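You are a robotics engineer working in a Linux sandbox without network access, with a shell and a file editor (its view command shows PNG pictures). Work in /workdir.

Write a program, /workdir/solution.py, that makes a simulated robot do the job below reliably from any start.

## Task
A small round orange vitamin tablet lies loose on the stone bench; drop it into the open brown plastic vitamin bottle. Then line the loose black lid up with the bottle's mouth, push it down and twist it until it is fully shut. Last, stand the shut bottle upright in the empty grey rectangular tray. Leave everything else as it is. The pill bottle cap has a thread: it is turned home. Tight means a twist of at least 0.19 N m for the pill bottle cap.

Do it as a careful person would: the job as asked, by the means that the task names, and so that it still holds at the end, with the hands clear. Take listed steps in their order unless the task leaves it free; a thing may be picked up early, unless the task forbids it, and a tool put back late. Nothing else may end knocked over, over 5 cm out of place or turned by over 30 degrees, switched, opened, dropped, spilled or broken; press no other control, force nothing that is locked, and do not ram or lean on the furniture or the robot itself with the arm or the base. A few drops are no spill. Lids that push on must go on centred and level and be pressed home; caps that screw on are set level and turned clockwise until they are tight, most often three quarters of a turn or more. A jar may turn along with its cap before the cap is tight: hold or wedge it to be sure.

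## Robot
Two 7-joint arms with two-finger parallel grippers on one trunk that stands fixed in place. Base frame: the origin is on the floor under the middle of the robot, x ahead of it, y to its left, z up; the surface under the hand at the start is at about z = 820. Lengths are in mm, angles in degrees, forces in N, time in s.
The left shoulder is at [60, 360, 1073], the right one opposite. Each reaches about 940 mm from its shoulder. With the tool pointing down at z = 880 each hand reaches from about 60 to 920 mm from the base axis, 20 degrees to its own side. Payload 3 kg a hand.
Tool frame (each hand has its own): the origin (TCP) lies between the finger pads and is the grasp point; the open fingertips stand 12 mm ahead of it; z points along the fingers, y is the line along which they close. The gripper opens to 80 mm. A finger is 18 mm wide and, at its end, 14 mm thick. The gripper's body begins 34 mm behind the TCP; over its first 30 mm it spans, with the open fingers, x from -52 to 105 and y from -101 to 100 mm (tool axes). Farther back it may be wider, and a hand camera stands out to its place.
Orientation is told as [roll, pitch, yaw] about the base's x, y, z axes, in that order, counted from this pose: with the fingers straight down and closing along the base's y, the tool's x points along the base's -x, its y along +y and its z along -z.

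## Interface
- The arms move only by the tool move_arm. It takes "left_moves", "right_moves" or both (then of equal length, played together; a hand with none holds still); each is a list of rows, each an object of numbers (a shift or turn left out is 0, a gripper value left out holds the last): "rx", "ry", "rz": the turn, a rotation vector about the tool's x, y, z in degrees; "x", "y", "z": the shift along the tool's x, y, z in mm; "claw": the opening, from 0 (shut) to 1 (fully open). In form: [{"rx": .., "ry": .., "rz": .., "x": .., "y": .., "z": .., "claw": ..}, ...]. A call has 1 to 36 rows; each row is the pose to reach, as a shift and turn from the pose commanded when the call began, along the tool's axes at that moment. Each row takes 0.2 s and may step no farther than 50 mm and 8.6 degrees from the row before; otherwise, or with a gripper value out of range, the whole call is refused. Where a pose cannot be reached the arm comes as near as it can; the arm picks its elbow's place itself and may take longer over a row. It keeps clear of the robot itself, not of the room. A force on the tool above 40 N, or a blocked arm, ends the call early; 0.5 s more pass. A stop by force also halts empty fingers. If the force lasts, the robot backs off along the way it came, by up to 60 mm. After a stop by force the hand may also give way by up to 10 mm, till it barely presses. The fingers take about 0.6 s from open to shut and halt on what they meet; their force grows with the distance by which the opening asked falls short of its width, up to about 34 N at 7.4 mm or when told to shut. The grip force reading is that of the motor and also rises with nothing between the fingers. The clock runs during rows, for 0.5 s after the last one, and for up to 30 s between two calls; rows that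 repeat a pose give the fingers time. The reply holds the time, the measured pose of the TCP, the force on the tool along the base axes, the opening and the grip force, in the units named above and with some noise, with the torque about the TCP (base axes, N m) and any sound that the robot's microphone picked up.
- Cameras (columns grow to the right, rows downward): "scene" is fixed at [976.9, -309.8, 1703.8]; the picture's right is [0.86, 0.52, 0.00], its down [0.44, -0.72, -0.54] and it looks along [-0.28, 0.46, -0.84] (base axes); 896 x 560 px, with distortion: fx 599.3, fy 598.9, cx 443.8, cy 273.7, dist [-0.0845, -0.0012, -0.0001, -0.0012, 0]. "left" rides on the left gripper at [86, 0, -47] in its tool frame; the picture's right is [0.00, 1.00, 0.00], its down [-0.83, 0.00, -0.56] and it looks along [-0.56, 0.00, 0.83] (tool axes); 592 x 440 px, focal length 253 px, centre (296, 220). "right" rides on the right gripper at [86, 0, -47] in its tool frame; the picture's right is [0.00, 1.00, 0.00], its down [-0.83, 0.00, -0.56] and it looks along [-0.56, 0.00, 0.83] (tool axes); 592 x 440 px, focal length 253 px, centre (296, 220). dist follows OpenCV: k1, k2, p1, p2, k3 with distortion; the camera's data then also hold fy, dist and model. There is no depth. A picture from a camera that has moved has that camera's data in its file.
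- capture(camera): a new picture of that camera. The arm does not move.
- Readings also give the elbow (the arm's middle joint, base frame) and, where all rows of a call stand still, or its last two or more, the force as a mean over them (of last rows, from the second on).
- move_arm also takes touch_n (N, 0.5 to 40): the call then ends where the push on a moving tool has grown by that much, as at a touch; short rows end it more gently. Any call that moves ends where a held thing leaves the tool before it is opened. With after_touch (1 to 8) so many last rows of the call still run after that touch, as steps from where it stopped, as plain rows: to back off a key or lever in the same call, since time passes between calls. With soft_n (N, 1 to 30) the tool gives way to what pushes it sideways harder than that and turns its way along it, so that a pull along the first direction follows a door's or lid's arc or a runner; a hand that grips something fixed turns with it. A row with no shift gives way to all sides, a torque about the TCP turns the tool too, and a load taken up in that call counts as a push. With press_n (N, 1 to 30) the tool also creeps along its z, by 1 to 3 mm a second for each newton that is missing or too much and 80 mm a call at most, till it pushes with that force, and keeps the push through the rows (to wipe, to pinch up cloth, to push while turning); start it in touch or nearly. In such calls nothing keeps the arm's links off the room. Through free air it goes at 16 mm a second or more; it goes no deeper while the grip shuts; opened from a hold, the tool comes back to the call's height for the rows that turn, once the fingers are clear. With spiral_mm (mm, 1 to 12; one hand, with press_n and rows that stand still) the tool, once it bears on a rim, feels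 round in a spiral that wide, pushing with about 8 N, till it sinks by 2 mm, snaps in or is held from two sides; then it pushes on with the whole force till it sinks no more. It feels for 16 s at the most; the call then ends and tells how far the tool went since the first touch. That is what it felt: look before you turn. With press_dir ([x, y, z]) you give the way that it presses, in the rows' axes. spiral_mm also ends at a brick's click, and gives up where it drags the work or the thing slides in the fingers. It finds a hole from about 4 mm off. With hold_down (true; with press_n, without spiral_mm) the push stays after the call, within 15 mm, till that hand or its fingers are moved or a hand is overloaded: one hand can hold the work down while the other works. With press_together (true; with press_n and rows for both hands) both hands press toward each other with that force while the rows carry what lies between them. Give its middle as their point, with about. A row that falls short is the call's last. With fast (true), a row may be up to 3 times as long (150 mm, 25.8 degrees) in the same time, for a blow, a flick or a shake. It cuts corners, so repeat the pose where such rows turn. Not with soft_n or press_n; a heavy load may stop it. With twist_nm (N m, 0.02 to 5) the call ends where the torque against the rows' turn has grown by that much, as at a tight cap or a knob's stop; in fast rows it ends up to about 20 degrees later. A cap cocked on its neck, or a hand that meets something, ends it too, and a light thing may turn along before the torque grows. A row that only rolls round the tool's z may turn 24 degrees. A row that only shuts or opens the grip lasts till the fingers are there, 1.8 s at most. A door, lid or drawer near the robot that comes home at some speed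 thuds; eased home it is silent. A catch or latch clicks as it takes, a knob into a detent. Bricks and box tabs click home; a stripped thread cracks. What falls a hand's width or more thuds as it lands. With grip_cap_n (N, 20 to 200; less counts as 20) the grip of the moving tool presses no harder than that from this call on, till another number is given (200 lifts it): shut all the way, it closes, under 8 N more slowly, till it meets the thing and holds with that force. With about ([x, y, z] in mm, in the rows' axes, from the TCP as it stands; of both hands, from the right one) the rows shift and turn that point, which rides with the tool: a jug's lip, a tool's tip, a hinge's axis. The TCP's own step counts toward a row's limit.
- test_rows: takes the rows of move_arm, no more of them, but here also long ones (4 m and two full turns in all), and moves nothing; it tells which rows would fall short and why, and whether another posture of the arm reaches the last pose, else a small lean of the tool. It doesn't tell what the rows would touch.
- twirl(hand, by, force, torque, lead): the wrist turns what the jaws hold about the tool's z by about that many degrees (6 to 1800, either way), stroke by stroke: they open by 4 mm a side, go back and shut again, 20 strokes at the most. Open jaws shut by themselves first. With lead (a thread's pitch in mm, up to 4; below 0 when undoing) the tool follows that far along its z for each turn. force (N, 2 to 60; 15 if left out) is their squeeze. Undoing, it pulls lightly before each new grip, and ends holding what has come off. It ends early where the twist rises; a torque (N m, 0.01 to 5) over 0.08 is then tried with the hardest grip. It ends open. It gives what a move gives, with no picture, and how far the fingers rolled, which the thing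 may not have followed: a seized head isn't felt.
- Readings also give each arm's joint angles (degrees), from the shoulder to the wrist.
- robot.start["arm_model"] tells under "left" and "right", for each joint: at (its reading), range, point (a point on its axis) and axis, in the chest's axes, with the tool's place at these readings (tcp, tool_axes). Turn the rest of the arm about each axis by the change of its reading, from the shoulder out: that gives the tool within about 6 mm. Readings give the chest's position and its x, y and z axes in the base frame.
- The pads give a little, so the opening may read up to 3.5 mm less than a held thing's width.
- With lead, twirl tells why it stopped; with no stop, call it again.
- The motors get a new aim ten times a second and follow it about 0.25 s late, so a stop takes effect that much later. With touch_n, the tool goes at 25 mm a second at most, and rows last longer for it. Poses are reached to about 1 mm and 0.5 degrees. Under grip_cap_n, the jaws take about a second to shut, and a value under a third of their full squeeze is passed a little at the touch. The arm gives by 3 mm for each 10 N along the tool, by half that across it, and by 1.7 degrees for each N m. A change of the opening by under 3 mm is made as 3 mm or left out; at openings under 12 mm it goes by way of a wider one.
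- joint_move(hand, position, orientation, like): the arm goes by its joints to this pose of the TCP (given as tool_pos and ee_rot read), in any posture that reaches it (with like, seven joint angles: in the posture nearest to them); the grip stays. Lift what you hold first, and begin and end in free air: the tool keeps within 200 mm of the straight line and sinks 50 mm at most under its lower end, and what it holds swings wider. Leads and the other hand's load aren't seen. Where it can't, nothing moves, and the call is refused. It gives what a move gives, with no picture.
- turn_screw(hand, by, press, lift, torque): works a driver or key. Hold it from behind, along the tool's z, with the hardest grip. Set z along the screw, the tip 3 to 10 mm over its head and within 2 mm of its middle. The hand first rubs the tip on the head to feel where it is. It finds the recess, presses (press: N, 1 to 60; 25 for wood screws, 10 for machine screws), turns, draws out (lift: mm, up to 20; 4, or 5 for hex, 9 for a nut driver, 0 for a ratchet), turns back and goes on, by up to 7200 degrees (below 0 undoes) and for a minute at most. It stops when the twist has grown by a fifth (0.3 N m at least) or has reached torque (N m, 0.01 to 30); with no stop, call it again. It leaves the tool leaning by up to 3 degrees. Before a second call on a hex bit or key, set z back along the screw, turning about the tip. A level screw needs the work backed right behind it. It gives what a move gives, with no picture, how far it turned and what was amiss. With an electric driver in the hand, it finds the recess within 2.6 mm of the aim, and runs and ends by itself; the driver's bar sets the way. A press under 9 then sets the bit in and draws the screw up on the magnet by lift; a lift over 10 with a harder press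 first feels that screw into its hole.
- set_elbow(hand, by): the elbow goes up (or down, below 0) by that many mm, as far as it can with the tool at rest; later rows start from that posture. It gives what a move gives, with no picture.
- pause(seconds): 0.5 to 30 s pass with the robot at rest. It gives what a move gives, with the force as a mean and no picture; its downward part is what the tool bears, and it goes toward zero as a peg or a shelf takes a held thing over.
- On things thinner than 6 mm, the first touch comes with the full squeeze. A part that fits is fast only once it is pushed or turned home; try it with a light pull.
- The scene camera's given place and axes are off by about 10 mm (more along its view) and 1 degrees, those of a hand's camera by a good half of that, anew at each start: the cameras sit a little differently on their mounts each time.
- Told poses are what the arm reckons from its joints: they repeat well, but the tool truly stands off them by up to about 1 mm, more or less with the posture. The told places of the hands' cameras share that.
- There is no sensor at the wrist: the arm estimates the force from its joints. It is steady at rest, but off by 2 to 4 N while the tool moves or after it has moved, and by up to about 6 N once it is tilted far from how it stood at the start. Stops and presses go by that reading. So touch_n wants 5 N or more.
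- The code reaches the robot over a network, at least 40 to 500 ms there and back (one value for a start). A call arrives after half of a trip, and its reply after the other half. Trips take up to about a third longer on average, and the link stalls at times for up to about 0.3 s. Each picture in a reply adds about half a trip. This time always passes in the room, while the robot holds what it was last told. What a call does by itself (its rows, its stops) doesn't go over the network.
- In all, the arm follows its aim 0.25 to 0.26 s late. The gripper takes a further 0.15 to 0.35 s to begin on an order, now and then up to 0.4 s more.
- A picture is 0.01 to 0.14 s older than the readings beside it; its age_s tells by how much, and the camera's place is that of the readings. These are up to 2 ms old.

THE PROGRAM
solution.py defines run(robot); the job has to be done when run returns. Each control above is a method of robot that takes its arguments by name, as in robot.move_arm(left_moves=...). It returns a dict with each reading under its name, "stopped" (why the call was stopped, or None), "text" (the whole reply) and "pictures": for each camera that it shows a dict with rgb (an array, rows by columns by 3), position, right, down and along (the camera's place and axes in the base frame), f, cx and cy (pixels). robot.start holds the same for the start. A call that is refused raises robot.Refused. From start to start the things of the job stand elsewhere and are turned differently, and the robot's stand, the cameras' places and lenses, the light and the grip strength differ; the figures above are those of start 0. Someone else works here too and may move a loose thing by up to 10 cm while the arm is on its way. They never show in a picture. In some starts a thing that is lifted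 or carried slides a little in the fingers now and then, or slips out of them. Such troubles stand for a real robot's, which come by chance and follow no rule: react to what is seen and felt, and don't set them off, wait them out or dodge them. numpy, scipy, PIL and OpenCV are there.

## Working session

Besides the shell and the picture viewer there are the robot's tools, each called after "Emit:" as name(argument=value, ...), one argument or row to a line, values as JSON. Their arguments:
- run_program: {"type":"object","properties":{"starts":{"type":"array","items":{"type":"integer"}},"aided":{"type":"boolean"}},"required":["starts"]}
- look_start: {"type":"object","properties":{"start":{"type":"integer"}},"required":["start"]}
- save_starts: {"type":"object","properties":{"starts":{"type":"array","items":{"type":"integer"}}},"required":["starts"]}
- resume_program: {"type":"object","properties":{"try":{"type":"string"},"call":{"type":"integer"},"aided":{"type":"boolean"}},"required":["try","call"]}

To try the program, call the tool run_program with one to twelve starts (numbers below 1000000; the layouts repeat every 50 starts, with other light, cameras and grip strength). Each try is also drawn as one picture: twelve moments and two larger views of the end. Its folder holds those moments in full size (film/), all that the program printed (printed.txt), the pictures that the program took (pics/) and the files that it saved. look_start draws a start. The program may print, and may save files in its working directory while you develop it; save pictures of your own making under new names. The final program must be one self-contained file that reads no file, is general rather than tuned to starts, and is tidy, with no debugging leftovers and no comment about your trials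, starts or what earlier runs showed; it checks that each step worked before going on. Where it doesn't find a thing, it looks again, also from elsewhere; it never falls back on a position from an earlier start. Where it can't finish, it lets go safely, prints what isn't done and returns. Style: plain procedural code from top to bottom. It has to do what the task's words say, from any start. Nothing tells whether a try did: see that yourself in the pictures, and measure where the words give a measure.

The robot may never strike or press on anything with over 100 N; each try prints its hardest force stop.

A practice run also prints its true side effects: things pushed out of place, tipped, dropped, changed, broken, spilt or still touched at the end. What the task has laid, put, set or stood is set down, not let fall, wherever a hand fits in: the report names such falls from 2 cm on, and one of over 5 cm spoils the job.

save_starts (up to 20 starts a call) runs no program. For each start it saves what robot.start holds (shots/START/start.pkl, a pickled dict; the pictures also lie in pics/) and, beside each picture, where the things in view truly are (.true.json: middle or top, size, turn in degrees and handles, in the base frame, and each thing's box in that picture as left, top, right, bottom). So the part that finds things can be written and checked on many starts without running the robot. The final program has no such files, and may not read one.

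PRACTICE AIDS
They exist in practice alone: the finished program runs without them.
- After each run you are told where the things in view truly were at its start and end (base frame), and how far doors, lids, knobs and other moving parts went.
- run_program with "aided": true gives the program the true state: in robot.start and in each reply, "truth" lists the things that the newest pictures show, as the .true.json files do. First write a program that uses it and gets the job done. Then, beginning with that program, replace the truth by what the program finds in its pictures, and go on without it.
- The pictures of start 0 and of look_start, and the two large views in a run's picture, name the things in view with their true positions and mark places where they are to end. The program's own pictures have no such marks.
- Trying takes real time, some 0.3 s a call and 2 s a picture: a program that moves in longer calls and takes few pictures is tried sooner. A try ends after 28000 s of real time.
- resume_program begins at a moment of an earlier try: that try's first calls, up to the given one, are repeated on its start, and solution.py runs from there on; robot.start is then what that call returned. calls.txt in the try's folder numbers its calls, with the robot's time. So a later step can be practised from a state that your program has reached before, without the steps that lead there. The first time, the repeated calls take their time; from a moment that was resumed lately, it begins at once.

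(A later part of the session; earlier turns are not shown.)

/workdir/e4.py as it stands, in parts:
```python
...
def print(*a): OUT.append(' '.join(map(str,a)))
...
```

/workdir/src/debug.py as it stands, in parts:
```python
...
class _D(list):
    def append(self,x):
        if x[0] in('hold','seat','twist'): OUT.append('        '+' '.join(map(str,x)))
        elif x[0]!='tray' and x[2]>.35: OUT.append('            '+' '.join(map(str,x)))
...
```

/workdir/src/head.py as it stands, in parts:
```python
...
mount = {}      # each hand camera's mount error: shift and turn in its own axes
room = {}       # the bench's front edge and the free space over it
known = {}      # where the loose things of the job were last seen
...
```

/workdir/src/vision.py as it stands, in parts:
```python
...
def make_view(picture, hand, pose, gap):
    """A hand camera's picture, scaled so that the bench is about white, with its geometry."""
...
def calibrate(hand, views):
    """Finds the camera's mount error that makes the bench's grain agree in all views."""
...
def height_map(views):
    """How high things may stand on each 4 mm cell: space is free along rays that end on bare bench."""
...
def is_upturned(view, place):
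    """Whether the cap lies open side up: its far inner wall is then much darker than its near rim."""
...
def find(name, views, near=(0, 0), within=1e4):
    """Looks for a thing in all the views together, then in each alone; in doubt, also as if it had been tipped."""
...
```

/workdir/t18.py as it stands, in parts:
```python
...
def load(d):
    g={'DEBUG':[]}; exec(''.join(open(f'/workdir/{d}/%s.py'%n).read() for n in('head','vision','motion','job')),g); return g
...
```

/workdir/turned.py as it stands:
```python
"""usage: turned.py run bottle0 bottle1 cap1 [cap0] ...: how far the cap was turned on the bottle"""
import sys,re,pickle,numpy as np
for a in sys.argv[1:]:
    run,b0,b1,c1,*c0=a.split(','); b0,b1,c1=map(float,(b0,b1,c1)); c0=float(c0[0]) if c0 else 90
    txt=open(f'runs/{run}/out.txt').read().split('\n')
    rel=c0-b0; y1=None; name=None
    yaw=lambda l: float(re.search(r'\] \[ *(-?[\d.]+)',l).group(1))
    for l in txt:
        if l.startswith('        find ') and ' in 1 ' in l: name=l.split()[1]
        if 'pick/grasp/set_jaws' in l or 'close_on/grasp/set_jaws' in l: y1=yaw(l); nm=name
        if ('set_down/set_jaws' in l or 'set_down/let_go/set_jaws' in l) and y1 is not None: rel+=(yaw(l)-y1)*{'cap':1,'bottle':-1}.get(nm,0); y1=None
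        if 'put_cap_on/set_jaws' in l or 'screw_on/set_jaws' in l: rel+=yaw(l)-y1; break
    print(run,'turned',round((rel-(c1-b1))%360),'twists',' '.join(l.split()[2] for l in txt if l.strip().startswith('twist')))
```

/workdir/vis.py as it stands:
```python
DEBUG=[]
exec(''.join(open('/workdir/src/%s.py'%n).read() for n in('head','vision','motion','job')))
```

Emit:
run_program(
  starts=[32,33,34,35,36,37,131,207,208,209,210,211],
)

```text
start 32: the program ran to its end; ended at 222 s after 128 calls; force stops 0; side effects: none; picture: runs/043_start32/film.png
truly, at the start (base frame, mm): chewable tablet middle [809.0, -380.0, 823.0], turned 101.0 degrees; pill bottle middle [670.0, -93.0, 860.0], turned -109.0 degrees; unit2 drawer3 in tray top [737.0, 340.0, 824.0], turned 18.0 degrees; serum bottle dropper middle [910.0, -360.0, 893.0], turned -100.0 degrees; pill bottle cap middle [680.0, 80.0, 828.0], turned 90.0 degrees; drawer tray middle [737.0, 340.0, 837.0], turned 18.0 degrees; serum bottle middle [910.0, -360.0, 852.0], turned -100.0 degrees
truly, at the end (base frame, mm): pill bottle middle [739.0, 339.0, 864.0], turned -129.0 degrees; unit2 drawer3 in tray top [737.0, 340.0, 824.0], turned 18.0 degrees; pill bottle cap middle [739.0, 339.0, 899.0], turned -108.0 degrees; drawer tray middle [737.0, 340.0, 837.0], turned 18.0 degrees
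truly, parts that move: cosmetics fridge door turns from 0 (shut) to 110 (open) degrees: 0 at the start, 0 to 0 on the way, 0 at the end; face care drawer slides from 0 (shut) to 390 (open) mm: 0 at the start, 0 to 0 on the way, 0 at the end; steamer switch turns from -10 (shut) to 10 (open) degrees: -10 at the start, -10 to -10 on the way, -10 at the end; ultrasonic start button slides from 0 (shut) to 3 (open) mm: -0 at the start, -0 to -0 on the way, -0 at the end; lipstick drawer slides from 0 (shut) to 390 (open) mm: 0 at the start, 0 to 0 on the way, 0 at the end; hand care drawer slides from 0 (shut) to 390 (open) mm: 0 at the start, 0 to 0 on the way, 0 at the end; wax heat dial turns from 0 (shut) to 160 (open) degrees: 0 at the start, 0 to 0 on the way, 0 at the end; steamer lid turns from 0 (shut) to 105 (open) degrees: -0 at the start, -0 to -0 on the way, -0 at the end
222 The shut bottle stands in the tray with the tablet in it.

start 33: the program ran to its end; ended at 363 s after 194 calls; force stops 0; side effects: none; picture: runs/043_start33/film.png
truly, at the start (base frame, mm): chewable tablet middle [759.0, -338.0, 823.0], turned -39.0 degrees; pill bottle middle [588.0, -170.0, 860.0], turned -50.0 degrees; unit2 drawer3 in tray top [646.0, 436.0, 824.0], turned 37.0 degrees; pill bottle cap middle [680.0, 80.0, 828.0], turned 90.0 degrees; drawer tray middle [646.0, 436.0, 837.0], turned 37.0 degrees
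truly, at the end (base frame, mm): pill bottle middle [646.0, 436.0, 864.0], turned -87.0 degrees; unit2 drawer3 in tray top [646.0, 436.0, 824.0], turned 37.0 degrees; pill bottle cap middle [646.0, 436.0, 899.0], turned -125.0 degrees; drawer tray middle [646.0, 436.0, 837.0], turned 37.0 degrees
truly, parts that move: cosmetics fridge door turns from 0 (shut) to 110 (open) degrees: 0 at the start, 0 to 0 on the way, 0 at the end; face care drawer slides from 0 (shut) to 390 (open) mm: 0 at the start, 0 to 0 on the way, 0 at the end; steamer switch turns from -10 (shut) to 10 (open) degrees: -10 at the start, -10 to -10 on the way, -10 at the end; lipstick drawer slides from 0 (shut) to 390 (open) mm: 0 at the start, 0 to 0 on the way, 0 at the end; hand care drawer slides from 0 (shut) to 390 (open) mm: 0 at the start, 0 to 0 on the way, 0 at the end; ultrasonic start button slides from 0 (shut) to 3 (open) mm: -0 at the start, -0 to -0 on the way, -0 at the end; wax heat dial turns from 0 (shut) to 160 (open) degrees: 0 at the start, 0 to 0 on the way, 0 at the end; steamer lid turns from 0 (shut) to 105 (open) degrees: -0 at the start, -0 to -0 on the way, -0 at the end
269 ['stopped in row 6 (left hand): the held thing left the tool; the commanded pose is now the measured one']
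269 Setback: the bottle slipped out of the fingers
363 The shut bottle stands in the tray with the tablet in it.

start 34: the program ran to its end; ended at 292 s after 148 calls; force stops 0; side effects: none; picture: runs/043_start34/film.png
truly, at the start (base frame, mm): chewable tablet middle [739.0, -364.0, 823.0], turned -59.0 degrees; pill bottle middle [789.0, -195.0, 860.0], turned 20.0 degrees; unit2 drawer3 in tray top [687.0, 387.0, 824.0], turned 86.0 degrees; pill bottle cap middle [680.0, 80.0, 828.0], turned 90.0 degrees; drawer tray middle [687.0, 387.0, 837.0], turned 86.0 degrees
truly, at the end (base frame, mm): pill bottle middle [688.0, 388.0, 864.0], turned 2.0 degrees; unit2 drawer3 in tray top [687.0, 387.0, 824.0], turned 86.0 degrees; pill bottle cap middle [688.0, 388.0, 899.0], turned -107.0 degrees; drawer tray middle [687.0, 387.0, 837.0], turned 86.0 degrees
truly, parts that move: cosmetics fridge door turns from 0 (shut) to 110 (open) degrees: 0 at the start, 0 to 0 on the way, 0 at the end; face care drawer slides from 0 (shut) to 390 (open) mm: 0 at the start, 0 to 0 on the way, 0 at the end; steamer switch turns from -10 (shut) to 10 (open) degrees: -10 at the start, -10 to -10 on the way, -10 at the end; lipstick drawer slides from 0 (shut) to 390 (open) mm: 0 at the start, 0 to 0 on the way, 0 at the end; hand care drawer slides from 0 (shut) to 390 (open) mm: 0 at the start, 0 to 0 on the way, 0 at the end; ultrasonic start button slides from 0 (shut) to 3 (open) mm: -0 at the start, -0 to -0 on the way, -0 at the end; wax heat dial turns from 0 (shut) to 160 (open) degrees: 0 at the start, 0 to 0 on the way, 0 at the end; steamer lid turns from 0 (shut) to 105 (open) degrees: -0 at the start, -0 to -0 on the way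, -0 at the end
292 The shut bottle stands in the tray with the tablet in it.

start 35: the program ran to its end; ended at 310 s after 201 calls; force stops 0; side effects: none; picture: runs/043_start35/film.png
truly, at the start (base frame, mm): chewable tablet middle [721.0, -232.0, 823.0], turned 175.0 degrees; pill bottle middle [593.0, -220.0, 860.0], turned -51.0 degrees; unit2 drawer3 in tray top [699.0, 381.0, 824.0], turned 129.0 degrees; pill bottle cap middle [680.0, 80.0, 828.0], turned 90.0 degrees
truly, at the end (base frame, mm): pill bottle middle [698.0, 380.0, 864.0], turned -75.0 degrees; unit2 drawer3 in tray top [699.0, 381.0, 824.0], turned 129.0 degrees; pill bottle cap middle [698.0, 380.0, 899.0], turned -54.0 degrees; drawer tray middle [699.0, 381.0, 837.0], turned 129.0 degrees
truly, parts that move: cosmetics fridge door turns from 0 (shut) to 110 (open) degrees: 0 at the start, 0 to 0 on the way, 0 at the end; face care drawer slides from 0 (shut) to 390 (open) mm: 0 at the start, 0 to 0 on the way, 0 at the end; steamer switch turns from -10 (shut) to 10 (open) degrees: -10 at the start, -10 to -10 on the way, -10 at the end; lipstick drawer slides from 0 (shut) to 390 (open) mm: 0 at the start, 0 to 0 on the way, 0 at the end; hand care drawer slides from 0 (shut) to 390 (open) mm: 0 at the start, 0 to 0 on the way, 0 at the end; ultrasonic start button slides from 0 (shut) to 3 (open) mm: -0 at the start, -0 to -0 on the way, -0 at the end; wax heat dial turns from 0 (shut) to 160 (open) degrees: 0 at the start, 0 to 0 on the way, 0 at the end; sanitiser button slides from 0 (shut) to 3 (open) mm: -0 at the start, -0 to -0 on the way, -0 at the end
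118 ['heard: thud', 'stopped in row 7 (left hand): the held thing left the tool; the commanded pose is now the measured one']
118 Setback: the cap slipped out of the fingers
310 The shut bottle stands in the tray with the tablet in it.

start 36: the program ran to its end; ended at 291 s after 182 calls; force stops 0; side effects: none; picture: runs/043_start36/film.png
truly, at the start (base frame, mm): chewable tablet middle [758.0, -172.0, 823.0], turned -50.0 degrees; pill bottle middle [576.0, -181.0, 860.0], turned -151.0 degrees; unit2 drawer3 in tray top [701.0, 397.0, 824.0], turned -88.0 degrees; drawer tray middle [701.0, 397.0, 837.0], turned -88.0 degrees; pill bottle cap middle [680.0, 30.0, 828.0], turned 90.0 degrees; ring middle [888.0, 309.0, 828.0], turned 90.0 degrees; bangle middle [912.0, 252.0, 831.0], turned 90.0 degrees; trinket dish middle [910.0, 280.0, 829.0], turned 94.0 degrees; ring middle [923.0, 319.0, 828.0], turned 90.0 degrees; wax spatula middle [910.0, 140.0, 821.0], turned 93.0 degrees
truly, at the end (base frame, mm): pill bottle middle [700.0, 397.0, 864.0], turned -166.0 degrees; unit2 drawer3 in tray top [701.0, 397.0, 824.0], turned -88.0 degrees; pill bottle cap middle [700.0, 397.0, 899.0], turned -106.0 degrees; drawer tray middle [701.0, 397.0, 837.0], turned -88.0 degrees
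truly, parts that move: face care drawer slides from 0 (shut) to 390 (open) mm: 0 at the start, 0 to 0 on the way, 0 at the end; cosmetics fridge door turns from 0 (shut) to 110 (open) degrees: 0 at the start, 0 to 0 on the way, 0 at the end; hand care drawer slides from 0 (shut) to 390 (open) mm: 0 at the start, 0 to 0 on the way, 0 at the end; steamer switch turns from -10 (shut) to 10 (open) degrees: -10 at the start, -10 to -10 on the way, -10 at the end; lipstick drawer slides from 0 (shut) to 390 (open) mm: 0 at the start, 0 to 0 on the way, 0 at the end; ultrasonic start button slides from 0 (shut) to 3 (open) mm: -0 at the start, -0 to -0 on the way, -0 at the end; wax heat dial turns from 0 (shut) to 160 (open) degrees: 0 at the start, 0 to 0 on the way, 0 at the end; foot care drawer slides from 0 (shut) to 390 (open) mm: 0 at the start, 0 to 0 on the way, 0 at the end
52 ['stopped in row 3 (right hand): the held thing left the tool; the commanded pose is now the measured one']
52 Setback: the bottle slipped out of the fingers
291 The shut bottle stands in the tray with the tablet in it.

start 37: the program ran to its end; ended at 292 s after 148 calls; force stops 0; side effects: none; picture: runs/043_start37/film.png
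truly, at the start (base frame, mm): chewable tablet middle [831.0, -389.0, 823.0], turned 79.0 degrees; pill bottle middle [776.0, -103.0, 860.0], turned 60.0 degrees; unit2 drawer3 in tray top [681.0, 307.0, 824.0], turned 7.0 degrees; pill bottle cap middle [680.0, 80.0, 828.0], turned 90.0 degrees; drawer tray middle [681.0, 307.0, 837.0], turned 7.0 degrees; serum bottle dropper middle [910.0, -360.0, 893.0], turned -100.0 degrees; serum bottle middle [910.0, -360.0, 852.0], turned -100.0 degrees
truly, at the end (base frame, mm): pill bottle middle [681.0, 308.0, 864.0], turned 44.0 degrees; unit2 drawer3 in tray top [681.0, 307.0, 824.0], turned 7.0 degrees; pill bottle cap middle [681.0, 308.0, 899.0], turned -101.0 degrees; drawer tray middle [681.0, 307.0, 837.0], turned 7.0 degrees
truly, parts that move: cosmetics fridge door turns from 0 (shut) to 110 (open) degrees: 0 at the start, 0 to 0 on the way, 0 at the end; face care drawer slides from 0 (shut) to 390 (open) mm: 0 at the start, 0 to 0 on the way, 0 at the end; steamer switch turns from -10 (shut) to 10 (open) degrees: -10 at the start, -10 to -10 on the way, -10 at the end; lipstick drawer slides from 0 (shut) to 390 (open) mm: 0 at the start, 0 to 0 on the way, 0 at the end; hand care drawer slides from 0 (shut) to 390 (open) mm: 0 at the start, 0 to 0 on the way, 0 at the end; ultrasonic start button slides from 0 (shut) to 3 (open) mm: -0 at the start, -0 to -0 on the way, -0 at the end; wax heat dial turns from 0 (shut) to 160 (open) degrees: 0 at the start, 0 to 0 on the way, 0 at the end; steamer lid turns from 0 (shut) to 105 (open) degrees: -0 at the start, -0 to -0 on the way, -0 at the end
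110 ['heard: thud']
292 The shut bottle stands in the tray with the tablet in it.

start 131: the program ran to its end; ended at 278 s after 177 calls; force stops 0; side effects: none; picture: runs/043_start131/film.png
truly, at the start (base frame, mm): chewable tablet middle [710.0, -441.0, 823.0], turned 96.0 degrees; pill bottle middle [840.0, -146.0, 860.0], turned -50.0 degrees; unit2 drawer3 in tray top [755.0, 471.0, 824.0], turned -119.0 degrees; pill bottle cap middle [730.0, 80.0, 828.0], turned 90.0 degrees
truly, at the end (base frame, mm): pill bottle middle [754.0, 472.0, 864.0], turned -108.0 degrees; unit2 drawer3 in tray top [755.0, 471.0, 824.0], turned -119.0 degrees; pill bottle cap middle [754.0, 472.0, 899.0], turned -121.0 degrees; drawer tray middle [755.0, 471.0, 837.0], turned -119.0 degrees
truly, parts that move: face care drawer slides from 0 (shut) to 390 (open) mm: 0 at the start, 0 to 0 on the way, 0 at the end; cosmetics fridge door turns from 0 (shut) to 110 (open) degrees: 0 at the start, 0 to 0 on the way, 0 at the end; lipstick drawer slides from 0 (shut) to 390 (open) mm: 0 at the start, 0 to 0 on the way, 0 at the end; hand care drawer slides from 0 (shut) to 390 (open) mm: 0 at the start, 0 to 0 on the way, 0 at the end; steamer switch turns from -10 (shut) to 10 (open) degrees: -10 at the start, -10 to -10 on the way, -10 at the end; steamer lid turns from 0 (shut) to 105 (open) degrees: -0 at the start, -0 to -0 on the way, -0 at the end; wax heat dial turns from 0 (shut) to 160 (open) degrees: 0 at the start, 0 to 0 on the way, 0 at the end; foot care drawer slides from 0 (shut) to 390 (open) mm: 0 at the start, 0 to 0 on the way, 0 at the end
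278 The shut bottle stands in the tray with the tablet in it.

start 207: the program ran to its end; ended at 290 s after 158 calls; force stops 0; side effects: none; picture: runs/043_start207/film.png
truly, at the start (base frame, mm): chewable tablet middle [719.0, -228.0, 823.0], turned 42.0 degrees; pill bottle middle [642.0, -51.0, 860.0], turned -37.0 degrees; unit2 drawer3 in tray top [666.0, 334.0, 824.0], turned 36.0 degrees; drawer tray middle [666.0, 334.0, 837.0], turned 36.0 degrees; pill bottle cap middle [680.0, 80.0, 828.0], turned 90.0 degrees
truly, at the end (base frame, mm): pill bottle middle [667.0, 335.0, 864.0], turned -108.0 degrees; unit2 drawer3 in tray top [666.0, 334.0, 824.0], turned 36.0 degrees; pill bottle cap middle [667.0, 335.0, 899.0], turned -139.0 degrees; drawer tray middle [666.0, 334.0, 837.0], turned 36.0 degrees
truly, parts that move: cosmetics fridge door turns from 0 (shut) to 110 (open) degrees: 0 at the start, 0 to 0 on the way, 0 at the end; face care drawer slides from 0 (shut) to 390 (open) mm: 0 at the start, 0 to 0 on the way, 0 at the end; steamer switch turns from -10 (shut) to 10 (open) degrees: -10 at the start, -10 to -10 on the way, -10 at the end; ultrasonic start button slides from 0 (shut) to 3 (open) mm: -0 at the start, -0 to -0 on the way, -0 at the end; lipstick drawer slides from 0 (shut) to 390 (open) mm: 0 at the start, 0 to 0 on the way, 0 at the end; hand care drawer slides from 0 (shut) to 390 (open) mm: 0 at the start, 0 to 0 on the way, 0 at the end; wax heat dial turns from 0 (shut) to 160 (open) degrees: 0 at the start, 0 to 0 on the way, 0 at the end
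290 The shut bottle stands in the tray with the tablet in it.

start 208: the program ran to its end; ended at 284 s after 183 calls; force stops 0; side effects: none; picture: runs/043_start208/film.png
truly, at the start (base frame, mm): chewable tablet middle [837.0, -325.0, 823.0], turned -31.0 degrees; pill bottle middle [774.0, -37.0, 860.0], turned 53.0 degrees; unit2 drawer3 in tray top [772.0, 517.0, 824.0], turned 13.0 degrees; serum bottle dropper middle [960.0, -310.0, 893.0], turned -100.0 degrees; pill bottle cap middle [730.0, 130.0, 828.0], turned 90.0 degrees; serum bottle middle [960.0, -310.0, 852.0], turned -100.0 degrees
truly, at the end (base frame, mm): pill bottle middle [773.0, 517.0, 864.0], turned -10.0 degrees; unit2 drawer3 in tray top [772.0, 517.0, 824.0], turned 13.0 degrees; pill bottle cap middle [773.0, 517.0, 899.0], turned -148.0 degrees; drawer tray middle [772.0, 517.0, 837.0], turned 13.0 degrees
truly, parts that move: face care drawer slides from 0 (shut) to 390 (open) mm: 0 at the start, 0 to 0 on the way, 0 at the end; cosmetics fridge door turns from 0 (shut) to 110 (open) degrees: 0 at the start, 0 to 0 on the way, 0 at the end; hand care drawer slides from 0 (shut) to 390 (open) mm: 0 at the start, 0 to 0 on the way, 0 at the end; wax heat dial turns from 0 (shut) to 160 (open) degrees: 0 at the start, 0 to 0 on the way, 0 at the end; steamer switch turns from -10 (shut) to 10 (open) degrees: -10 at the start, -10 to -10 on the way, -10 at the end; steamer lid turns from 0 (shut) to 105 (open) degrees: -0 at the start, -0 to -0 on the way, -0 at the end; foot care drawer slides from 0 (shut) to 390 (open) mm: 0 at the start, 0 to 0 on the way, 0 at the end; mask drawer slides from 0 (shut) to 390 (open) mm: 0 at the start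, 0 to 0 on the way, 0 at the end
284 The shut bottle stands in the tray with the tablet in it.

start 209: the program ran to its end; ended at 287 s after 156 calls; force stops 0; side effects: none; picture: runs/043_start209/film.png
truly, at the start (base frame, mm): chewable tablet middle [724.0, -382.0, 823.0], turned -146.0 degrees; pill bottle middle [803.0, -209.0, 860.0], turned 17.0 degrees; unit2 drawer3 in tray top [644.0, 360.0, 824.0], turned -45.0 degrees; pill bottle cap middle [680.0, 80.0, 828.0], turned 90.0 degrees; drawer tray middle [644.0, 360.0, 837.0], turned -45.0 degrees
truly, at the end (base frame, mm): pill bottle middle [645.0, 360.0, 864.0], turned -15.0 degrees; unit2 drawer3 in tray top [644.0, 360.0, 824.0], turned -45.0 degrees; pill bottle cap middle [645.0, 360.0, 899.0], turned -116.0 degrees; drawer tray middle [644.0, 360.0, 837.0], turned -45.0 degrees
truly, parts that move: cosmetics fridge door turns from 0 (shut) to 110 (open) degrees: 0 at the start, 0 to 0 on the way, 0 at the end; face care drawer slides from 0 (shut) to 390 (open) mm: 0 at the start, 0 to 0 on the way, 0 at the end; steamer switch turns from -10 (shut) to 10 (open) degrees: -10 at the start, -10 to -10 on the way, -10 at the end; ultrasonic start button slides from 0 (shut) to 3 (open) mm: -0 at the start, -0 to -0 on the way, -0 at the end; lipstick drawer slides from 0 (shut) to 390 (open) mm: 0 at the start, 0 to 0 on the way, 0 at the end; hand care drawer slides from 0 (shut) to 390 (open) mm: 0 at the start, 0 to 0 on the way, 0 at the end; wax heat dial turns from 0 (shut) to 160 (open) degrees: 0 at the start, 0 to 0 on the way, 0 at the end; steamer lid turns from 0 (shut) to 105 (open) degrees: -0 at the start, -0 to -0 on the way, -0 at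 the end
287 The shut bottle stands in the tray with the tablet in it.

start 210: the program ran to its end; ended at 243 s after 148 calls; force stops 0; side effects: none; picture: runs/043_start210/film.png
truly, at the start (base frame, mm): chewable tablet middle [574.0, -243.0, 823.0], turned -26.0 degrees; pill bottle middle [757.0, 10.0, 860.0], turned -114.0 degrees; unit2 drawer3 in tray top [689.0, 348.0, 824.0], turned 26.0 degrees; drawer tray middle [689.0, 348.0, 837.0], turned 26.0 degrees; pill bottle cap middle [680.0, 80.0, 828.0], turned 90.0 degrees
truly, at the end (base frame, mm): pill bottle middle [689.0, 350.0, 864.0], turned -135.0 degrees; unit2 drawer3 in tray top [689.0, 348.0, 824.0], turned 26.0 degrees; pill bottle cap middle [689.0, 350.0, 899.0], turned -99.0 degrees; drawer tray middle [689.0, 348.0, 837.0], turned 26.0 degrees
truly, parts that move: cosmetics fridge door turns from 0 (shut) to 110 (open) degrees: 0 at the start, 0 to 0 on the way, 0 at the end; face care drawer slides from 0 (shut) to 390 (open) mm: 0 at the start, 0 to 0 on the way, 0 at the end; steamer switch turns from -10 (shut) to 10 (open) degrees: -10 at the start, -10 to -10 on the way, -10 at the end; ultrasonic start button slides from 0 (shut) to 3 (open) mm: -0 at the start, -0 to -0 on the way, -0 at the end; lipstick drawer slides from 0 (shut) to 390 (open) mm: 0 at the start, 0 to 0 on the way, 0 at the end; hand care drawer slides from 0 (shut) to 390 (open) mm: 0 at the start, 0 to 0 on the way, 0 at the end; wax heat dial turns from 0 (shut) to 160 (open) degrees: 0 at the start, 0 to 0 on the way, 0 at the end; wax warmer lid turns from 0 (shut) to 105 (open) degrees: -0 at the start, -0 to -0 on the way, -0 at the end
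243 The shut bottle stands in the tray with the tablet in it.

start 211: the program ran to its end; ended at 230 s after 144 calls; force stops 0; side effects: none; picture: runs/043_start211/film.png
truly, at the start (base frame, mm): chewable tablet middle [729.0, -232.0, 823.0], turned 97.0 degrees; pill bottle middle [790.0, 182.0, 860.0], turned 24.0 degrees; unit2 drawer3 in tray top [696.0, 410.0, 824.0], turned 94.0 degrees; pill bottle cap middle [680.0, 130.0, 828.0], turned 90.0 degrees; drawer tray middle [696.0, 410.0, 837.0], turned 94.0 degrees
truly, at the end (base frame, mm): pill bottle middle [697.0, 411.0, 864.0], turned 9.0 degrees; unit2 drawer3 in tray top [696.0, 410.0, 824.0], turned 94.0 degrees; pill bottle cap middle [697.0, 411.0, 899.0], turned -102.0 degrees; drawer tray middle [696.0, 410.0, 837.0], turned 94.0 degrees
truly, parts that move: cosmetics fridge door turns from 0 (shut) to 110 (open) degrees: 0 at the start, 0 to 0 on the way, 0 at the end; face care drawer slides from 0 (shut) to 390 (open) mm: 0 at the start, 0 to 0 on the way, 0 at the end; ultrasonic start button slides from 0 (shut) to 3 (open) mm: -0 at the start, -0 to -0 on the way, -0 at the end; hand care drawer slides from 0 (shut) to 390 (open) mm: 0 at the start, 0 to 0 on the way, 0 at the end; wax heat dial turns from 0 (shut) to 160 (open) degrees: 0 at the start, 0 to 0 on the way, 0 at the end; steamer switch turns from -10 (shut) to 10 (open) degrees: -10 at the start, -10 to -10 on the way, -10 at the end; lipstick drawer slides from 0 (shut) to 390 (open) mm: 0 at the start, 0 to 0 on the way, 0 at the end; wax warmer lid turns from 0 (shut) to 105 (open) degrees: -0 at the start, -0 to -0 on the way, -0 at the end
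230 The shut bottle stands in the tray with the tablet in it.
```

```bash
cd /workdir; python3 turned.py 043_start32,-109,-129,-108 043_start33,-50,-87,-125 043_start34,20,2,-107 043_start35,-51,-75,-54 043_start36,-151,-166,-106 043_start37,60,44,-101 043_start131,-50,-108,-121 043_start207,-37,-108,-139 043_start208,53,-10,-148 043_start209,17,-15,-116 043_start210,-114,-135,-99 043_start211,24,9,-102 040_start122,-30,-56,-80 040_start130,106,132,-60 | cut -c1-230
```

```text
043_start32 turned 270 twists 0.1 0.22 0.38 0.28 0.3 0.36 0.45 0.64 0.66
043_start33 turned 270 twists 0.21 0.24 0.27 0.15 0.36 0.29 0.35 0.29 0.26 0.12 0.63 0.65 0.61 0.81 0.59
043_start34 turned 272 twists 0.23 0.3 0.24 0.28 0.3 0.3 0.33 0.62 0.74
043_start35 turned 225 twists 0.17 0.12 0.07 0.17 0.33 0.33 0.38 0.35 0.36 0.27 0.32 0.82 0.53 0.66 0.97
043_start36 turned 277 twists 0.24 0.04 0.32 0.18 0.16 0.12 0.31 0.41 0.42 0.58 0.66
043_start37 turned 270 twists 0.12 0.1 0.16 0.22 0.27 0.21 0.24 0.62 0.65 0.72
043_start131 turned 268 twists 0.04 0.06 0.08 0.06 0.14 0.1 0.14 -0.01 -0.01 0.3 0.41 0.31 0.55 0.49 0.51 0.58 0.45 0.35 0.54 0.54 0.53 0.49 0.46 0.43 0.48 0.19 0.22 0.03 0.17 0.71 0.69 0.63
043_start207 turned 271 twists 0.16 0.18 0.24 0.21 0.36 0.37 0.41 0.53 0.55 0.55 0.51 0.33 0.42 0.37 0.18 0.08 0.4 0.44 0.34 0.34 0.4 0.37 0.34 0.39 0.36 0.42 0.36 0.36 0.66 0.68
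043_start208 turned 269 twists 0.03 0.08 0.08 0.15 0.22 0.24 0.39 0.47 0.31 0.46 0.38 0.42 0.41 0.26 0.18 0.26 0.55 0.55 0.54 0.45 0.41 0.4 0.47 0.47 0.07 0.47 0.37 0.23 0.23 0.36 0.44 0.43 0.47 0.14 0.17 0.02 0.41 0.84 0.69
043_start209 turned 265 twists 0.2 0.08 0.26 0.29 0.38 0.33 0.4 0.35 0.52 0.41 0.35 0.24 0.69 0.88 0.88
043_start210 turned 269 twists 0.21 0.22 0.22 0.28 0.3 0.32 0.32 0.17 0.34 0.74 0.82
043_start211 turned 275 twists 0.15 0.18 0.25 0.23 0.29 0.42 0.46 0.71 0.73
040_start122 turned 260 twists 0.26 0.33 0.23 0.35 0.42 0.54 0.49 0.75
040_start130 turned 302 twists 0.22 0.23 0.36 0.37 0.52 0.54 0.44 0.66 0.62
```

```bash
cd /workdir && cat > t23.py <<'E'
from vis import *
import pickle,traceback,warnings,time
L=pickle.load(open('runs/043_start32/log.pkl','rb')); V=L['views']
rng=np.random.default_rng(0)
for kind in ('black','white','noise','flip'):
    def alter(p):
        p=dict(p); r=p['rgb']
        p['rgb']={'black':0*r,'white':0*r+255,'noise':rng.integers(0,255,r.shape).astype(np.uint8),'flip':r[::-1].copy()}[kind]; return p
    mount.update(L['mount']); room.update(L['room']); known.clear(); known['tray']=np.array([737,340,18.])
    vs=[make_view(alter(v['pic']),v['hand'],v['pose'],v['gap']) for v in V[:10]]
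    near=make_view(alter(V[11]['pic']),V[11]['hand'],V[11]['pose'],V[11]['gap'])
    out=[]
    for name,f in [('heights',lambda:height_map(vs)[1])]+[(n,lambda n=n:find(n,vs)) for n in('tray','bottle','cap','tablet')]+[(n+'1',lambda n=n:find(n,[near],np.array([700.,400]),140)) for n in('tray','bottle','cap','tablet')]+[('up',lambda:is_upturned(near,np.array([700.,400]))),('cal',lambda:calibrate('right',vs[:5]))]:
        t=time.time()
        try: r=f()
        except Exception: r=traceback.format_exc()[-400:]
        out.append(f'{name}={np.round(r) if isinstance(r,np.ndarray) else r}({time.time()-t:.0f}s)')
    print(kind,*out)
E
python3 t23.py 2>&1 | cut -c1-600
```

```text
black heights=460.0(0s) tray=None(5s) bottle=None(2s) cap=None(1s) tablet=None(0s) tray1=None(0s) bottle1=None(0s) cap1=None(0s) tablet1=None(0s) up=False(0s) cal=False(1s)
white heights=460.0(0s) tray=None(5s) bottle=None(2s) cap=None(1s) tablet=None(0s) tray1=None(0s) bottle1=None(0s) cap1=None(0s) tablet1=None(0s) up=False(0s) cal=False(1s)
noise heights=460.0(0s) tray=[624. 676.  16.](1s) bottle=None(2s) cap=None(1s) tablet=None(0s) tray1=None(0s) bottle1=None(0s) cap1=None(0s) tablet1=None(0s) up=False(0s) cal=False(1s)
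flip heights=460.0(0s) tray=[702. 366.  42.](1s) bottle=[683. -87.](3s) cap=[692.  76.](4s) tablet=[ 806. -379.](0s) tray1=None(0s) bottle1=None(0s) cap1=None(0s) tablet1=None(0s) up=False(0s) cal=False(1s)
```

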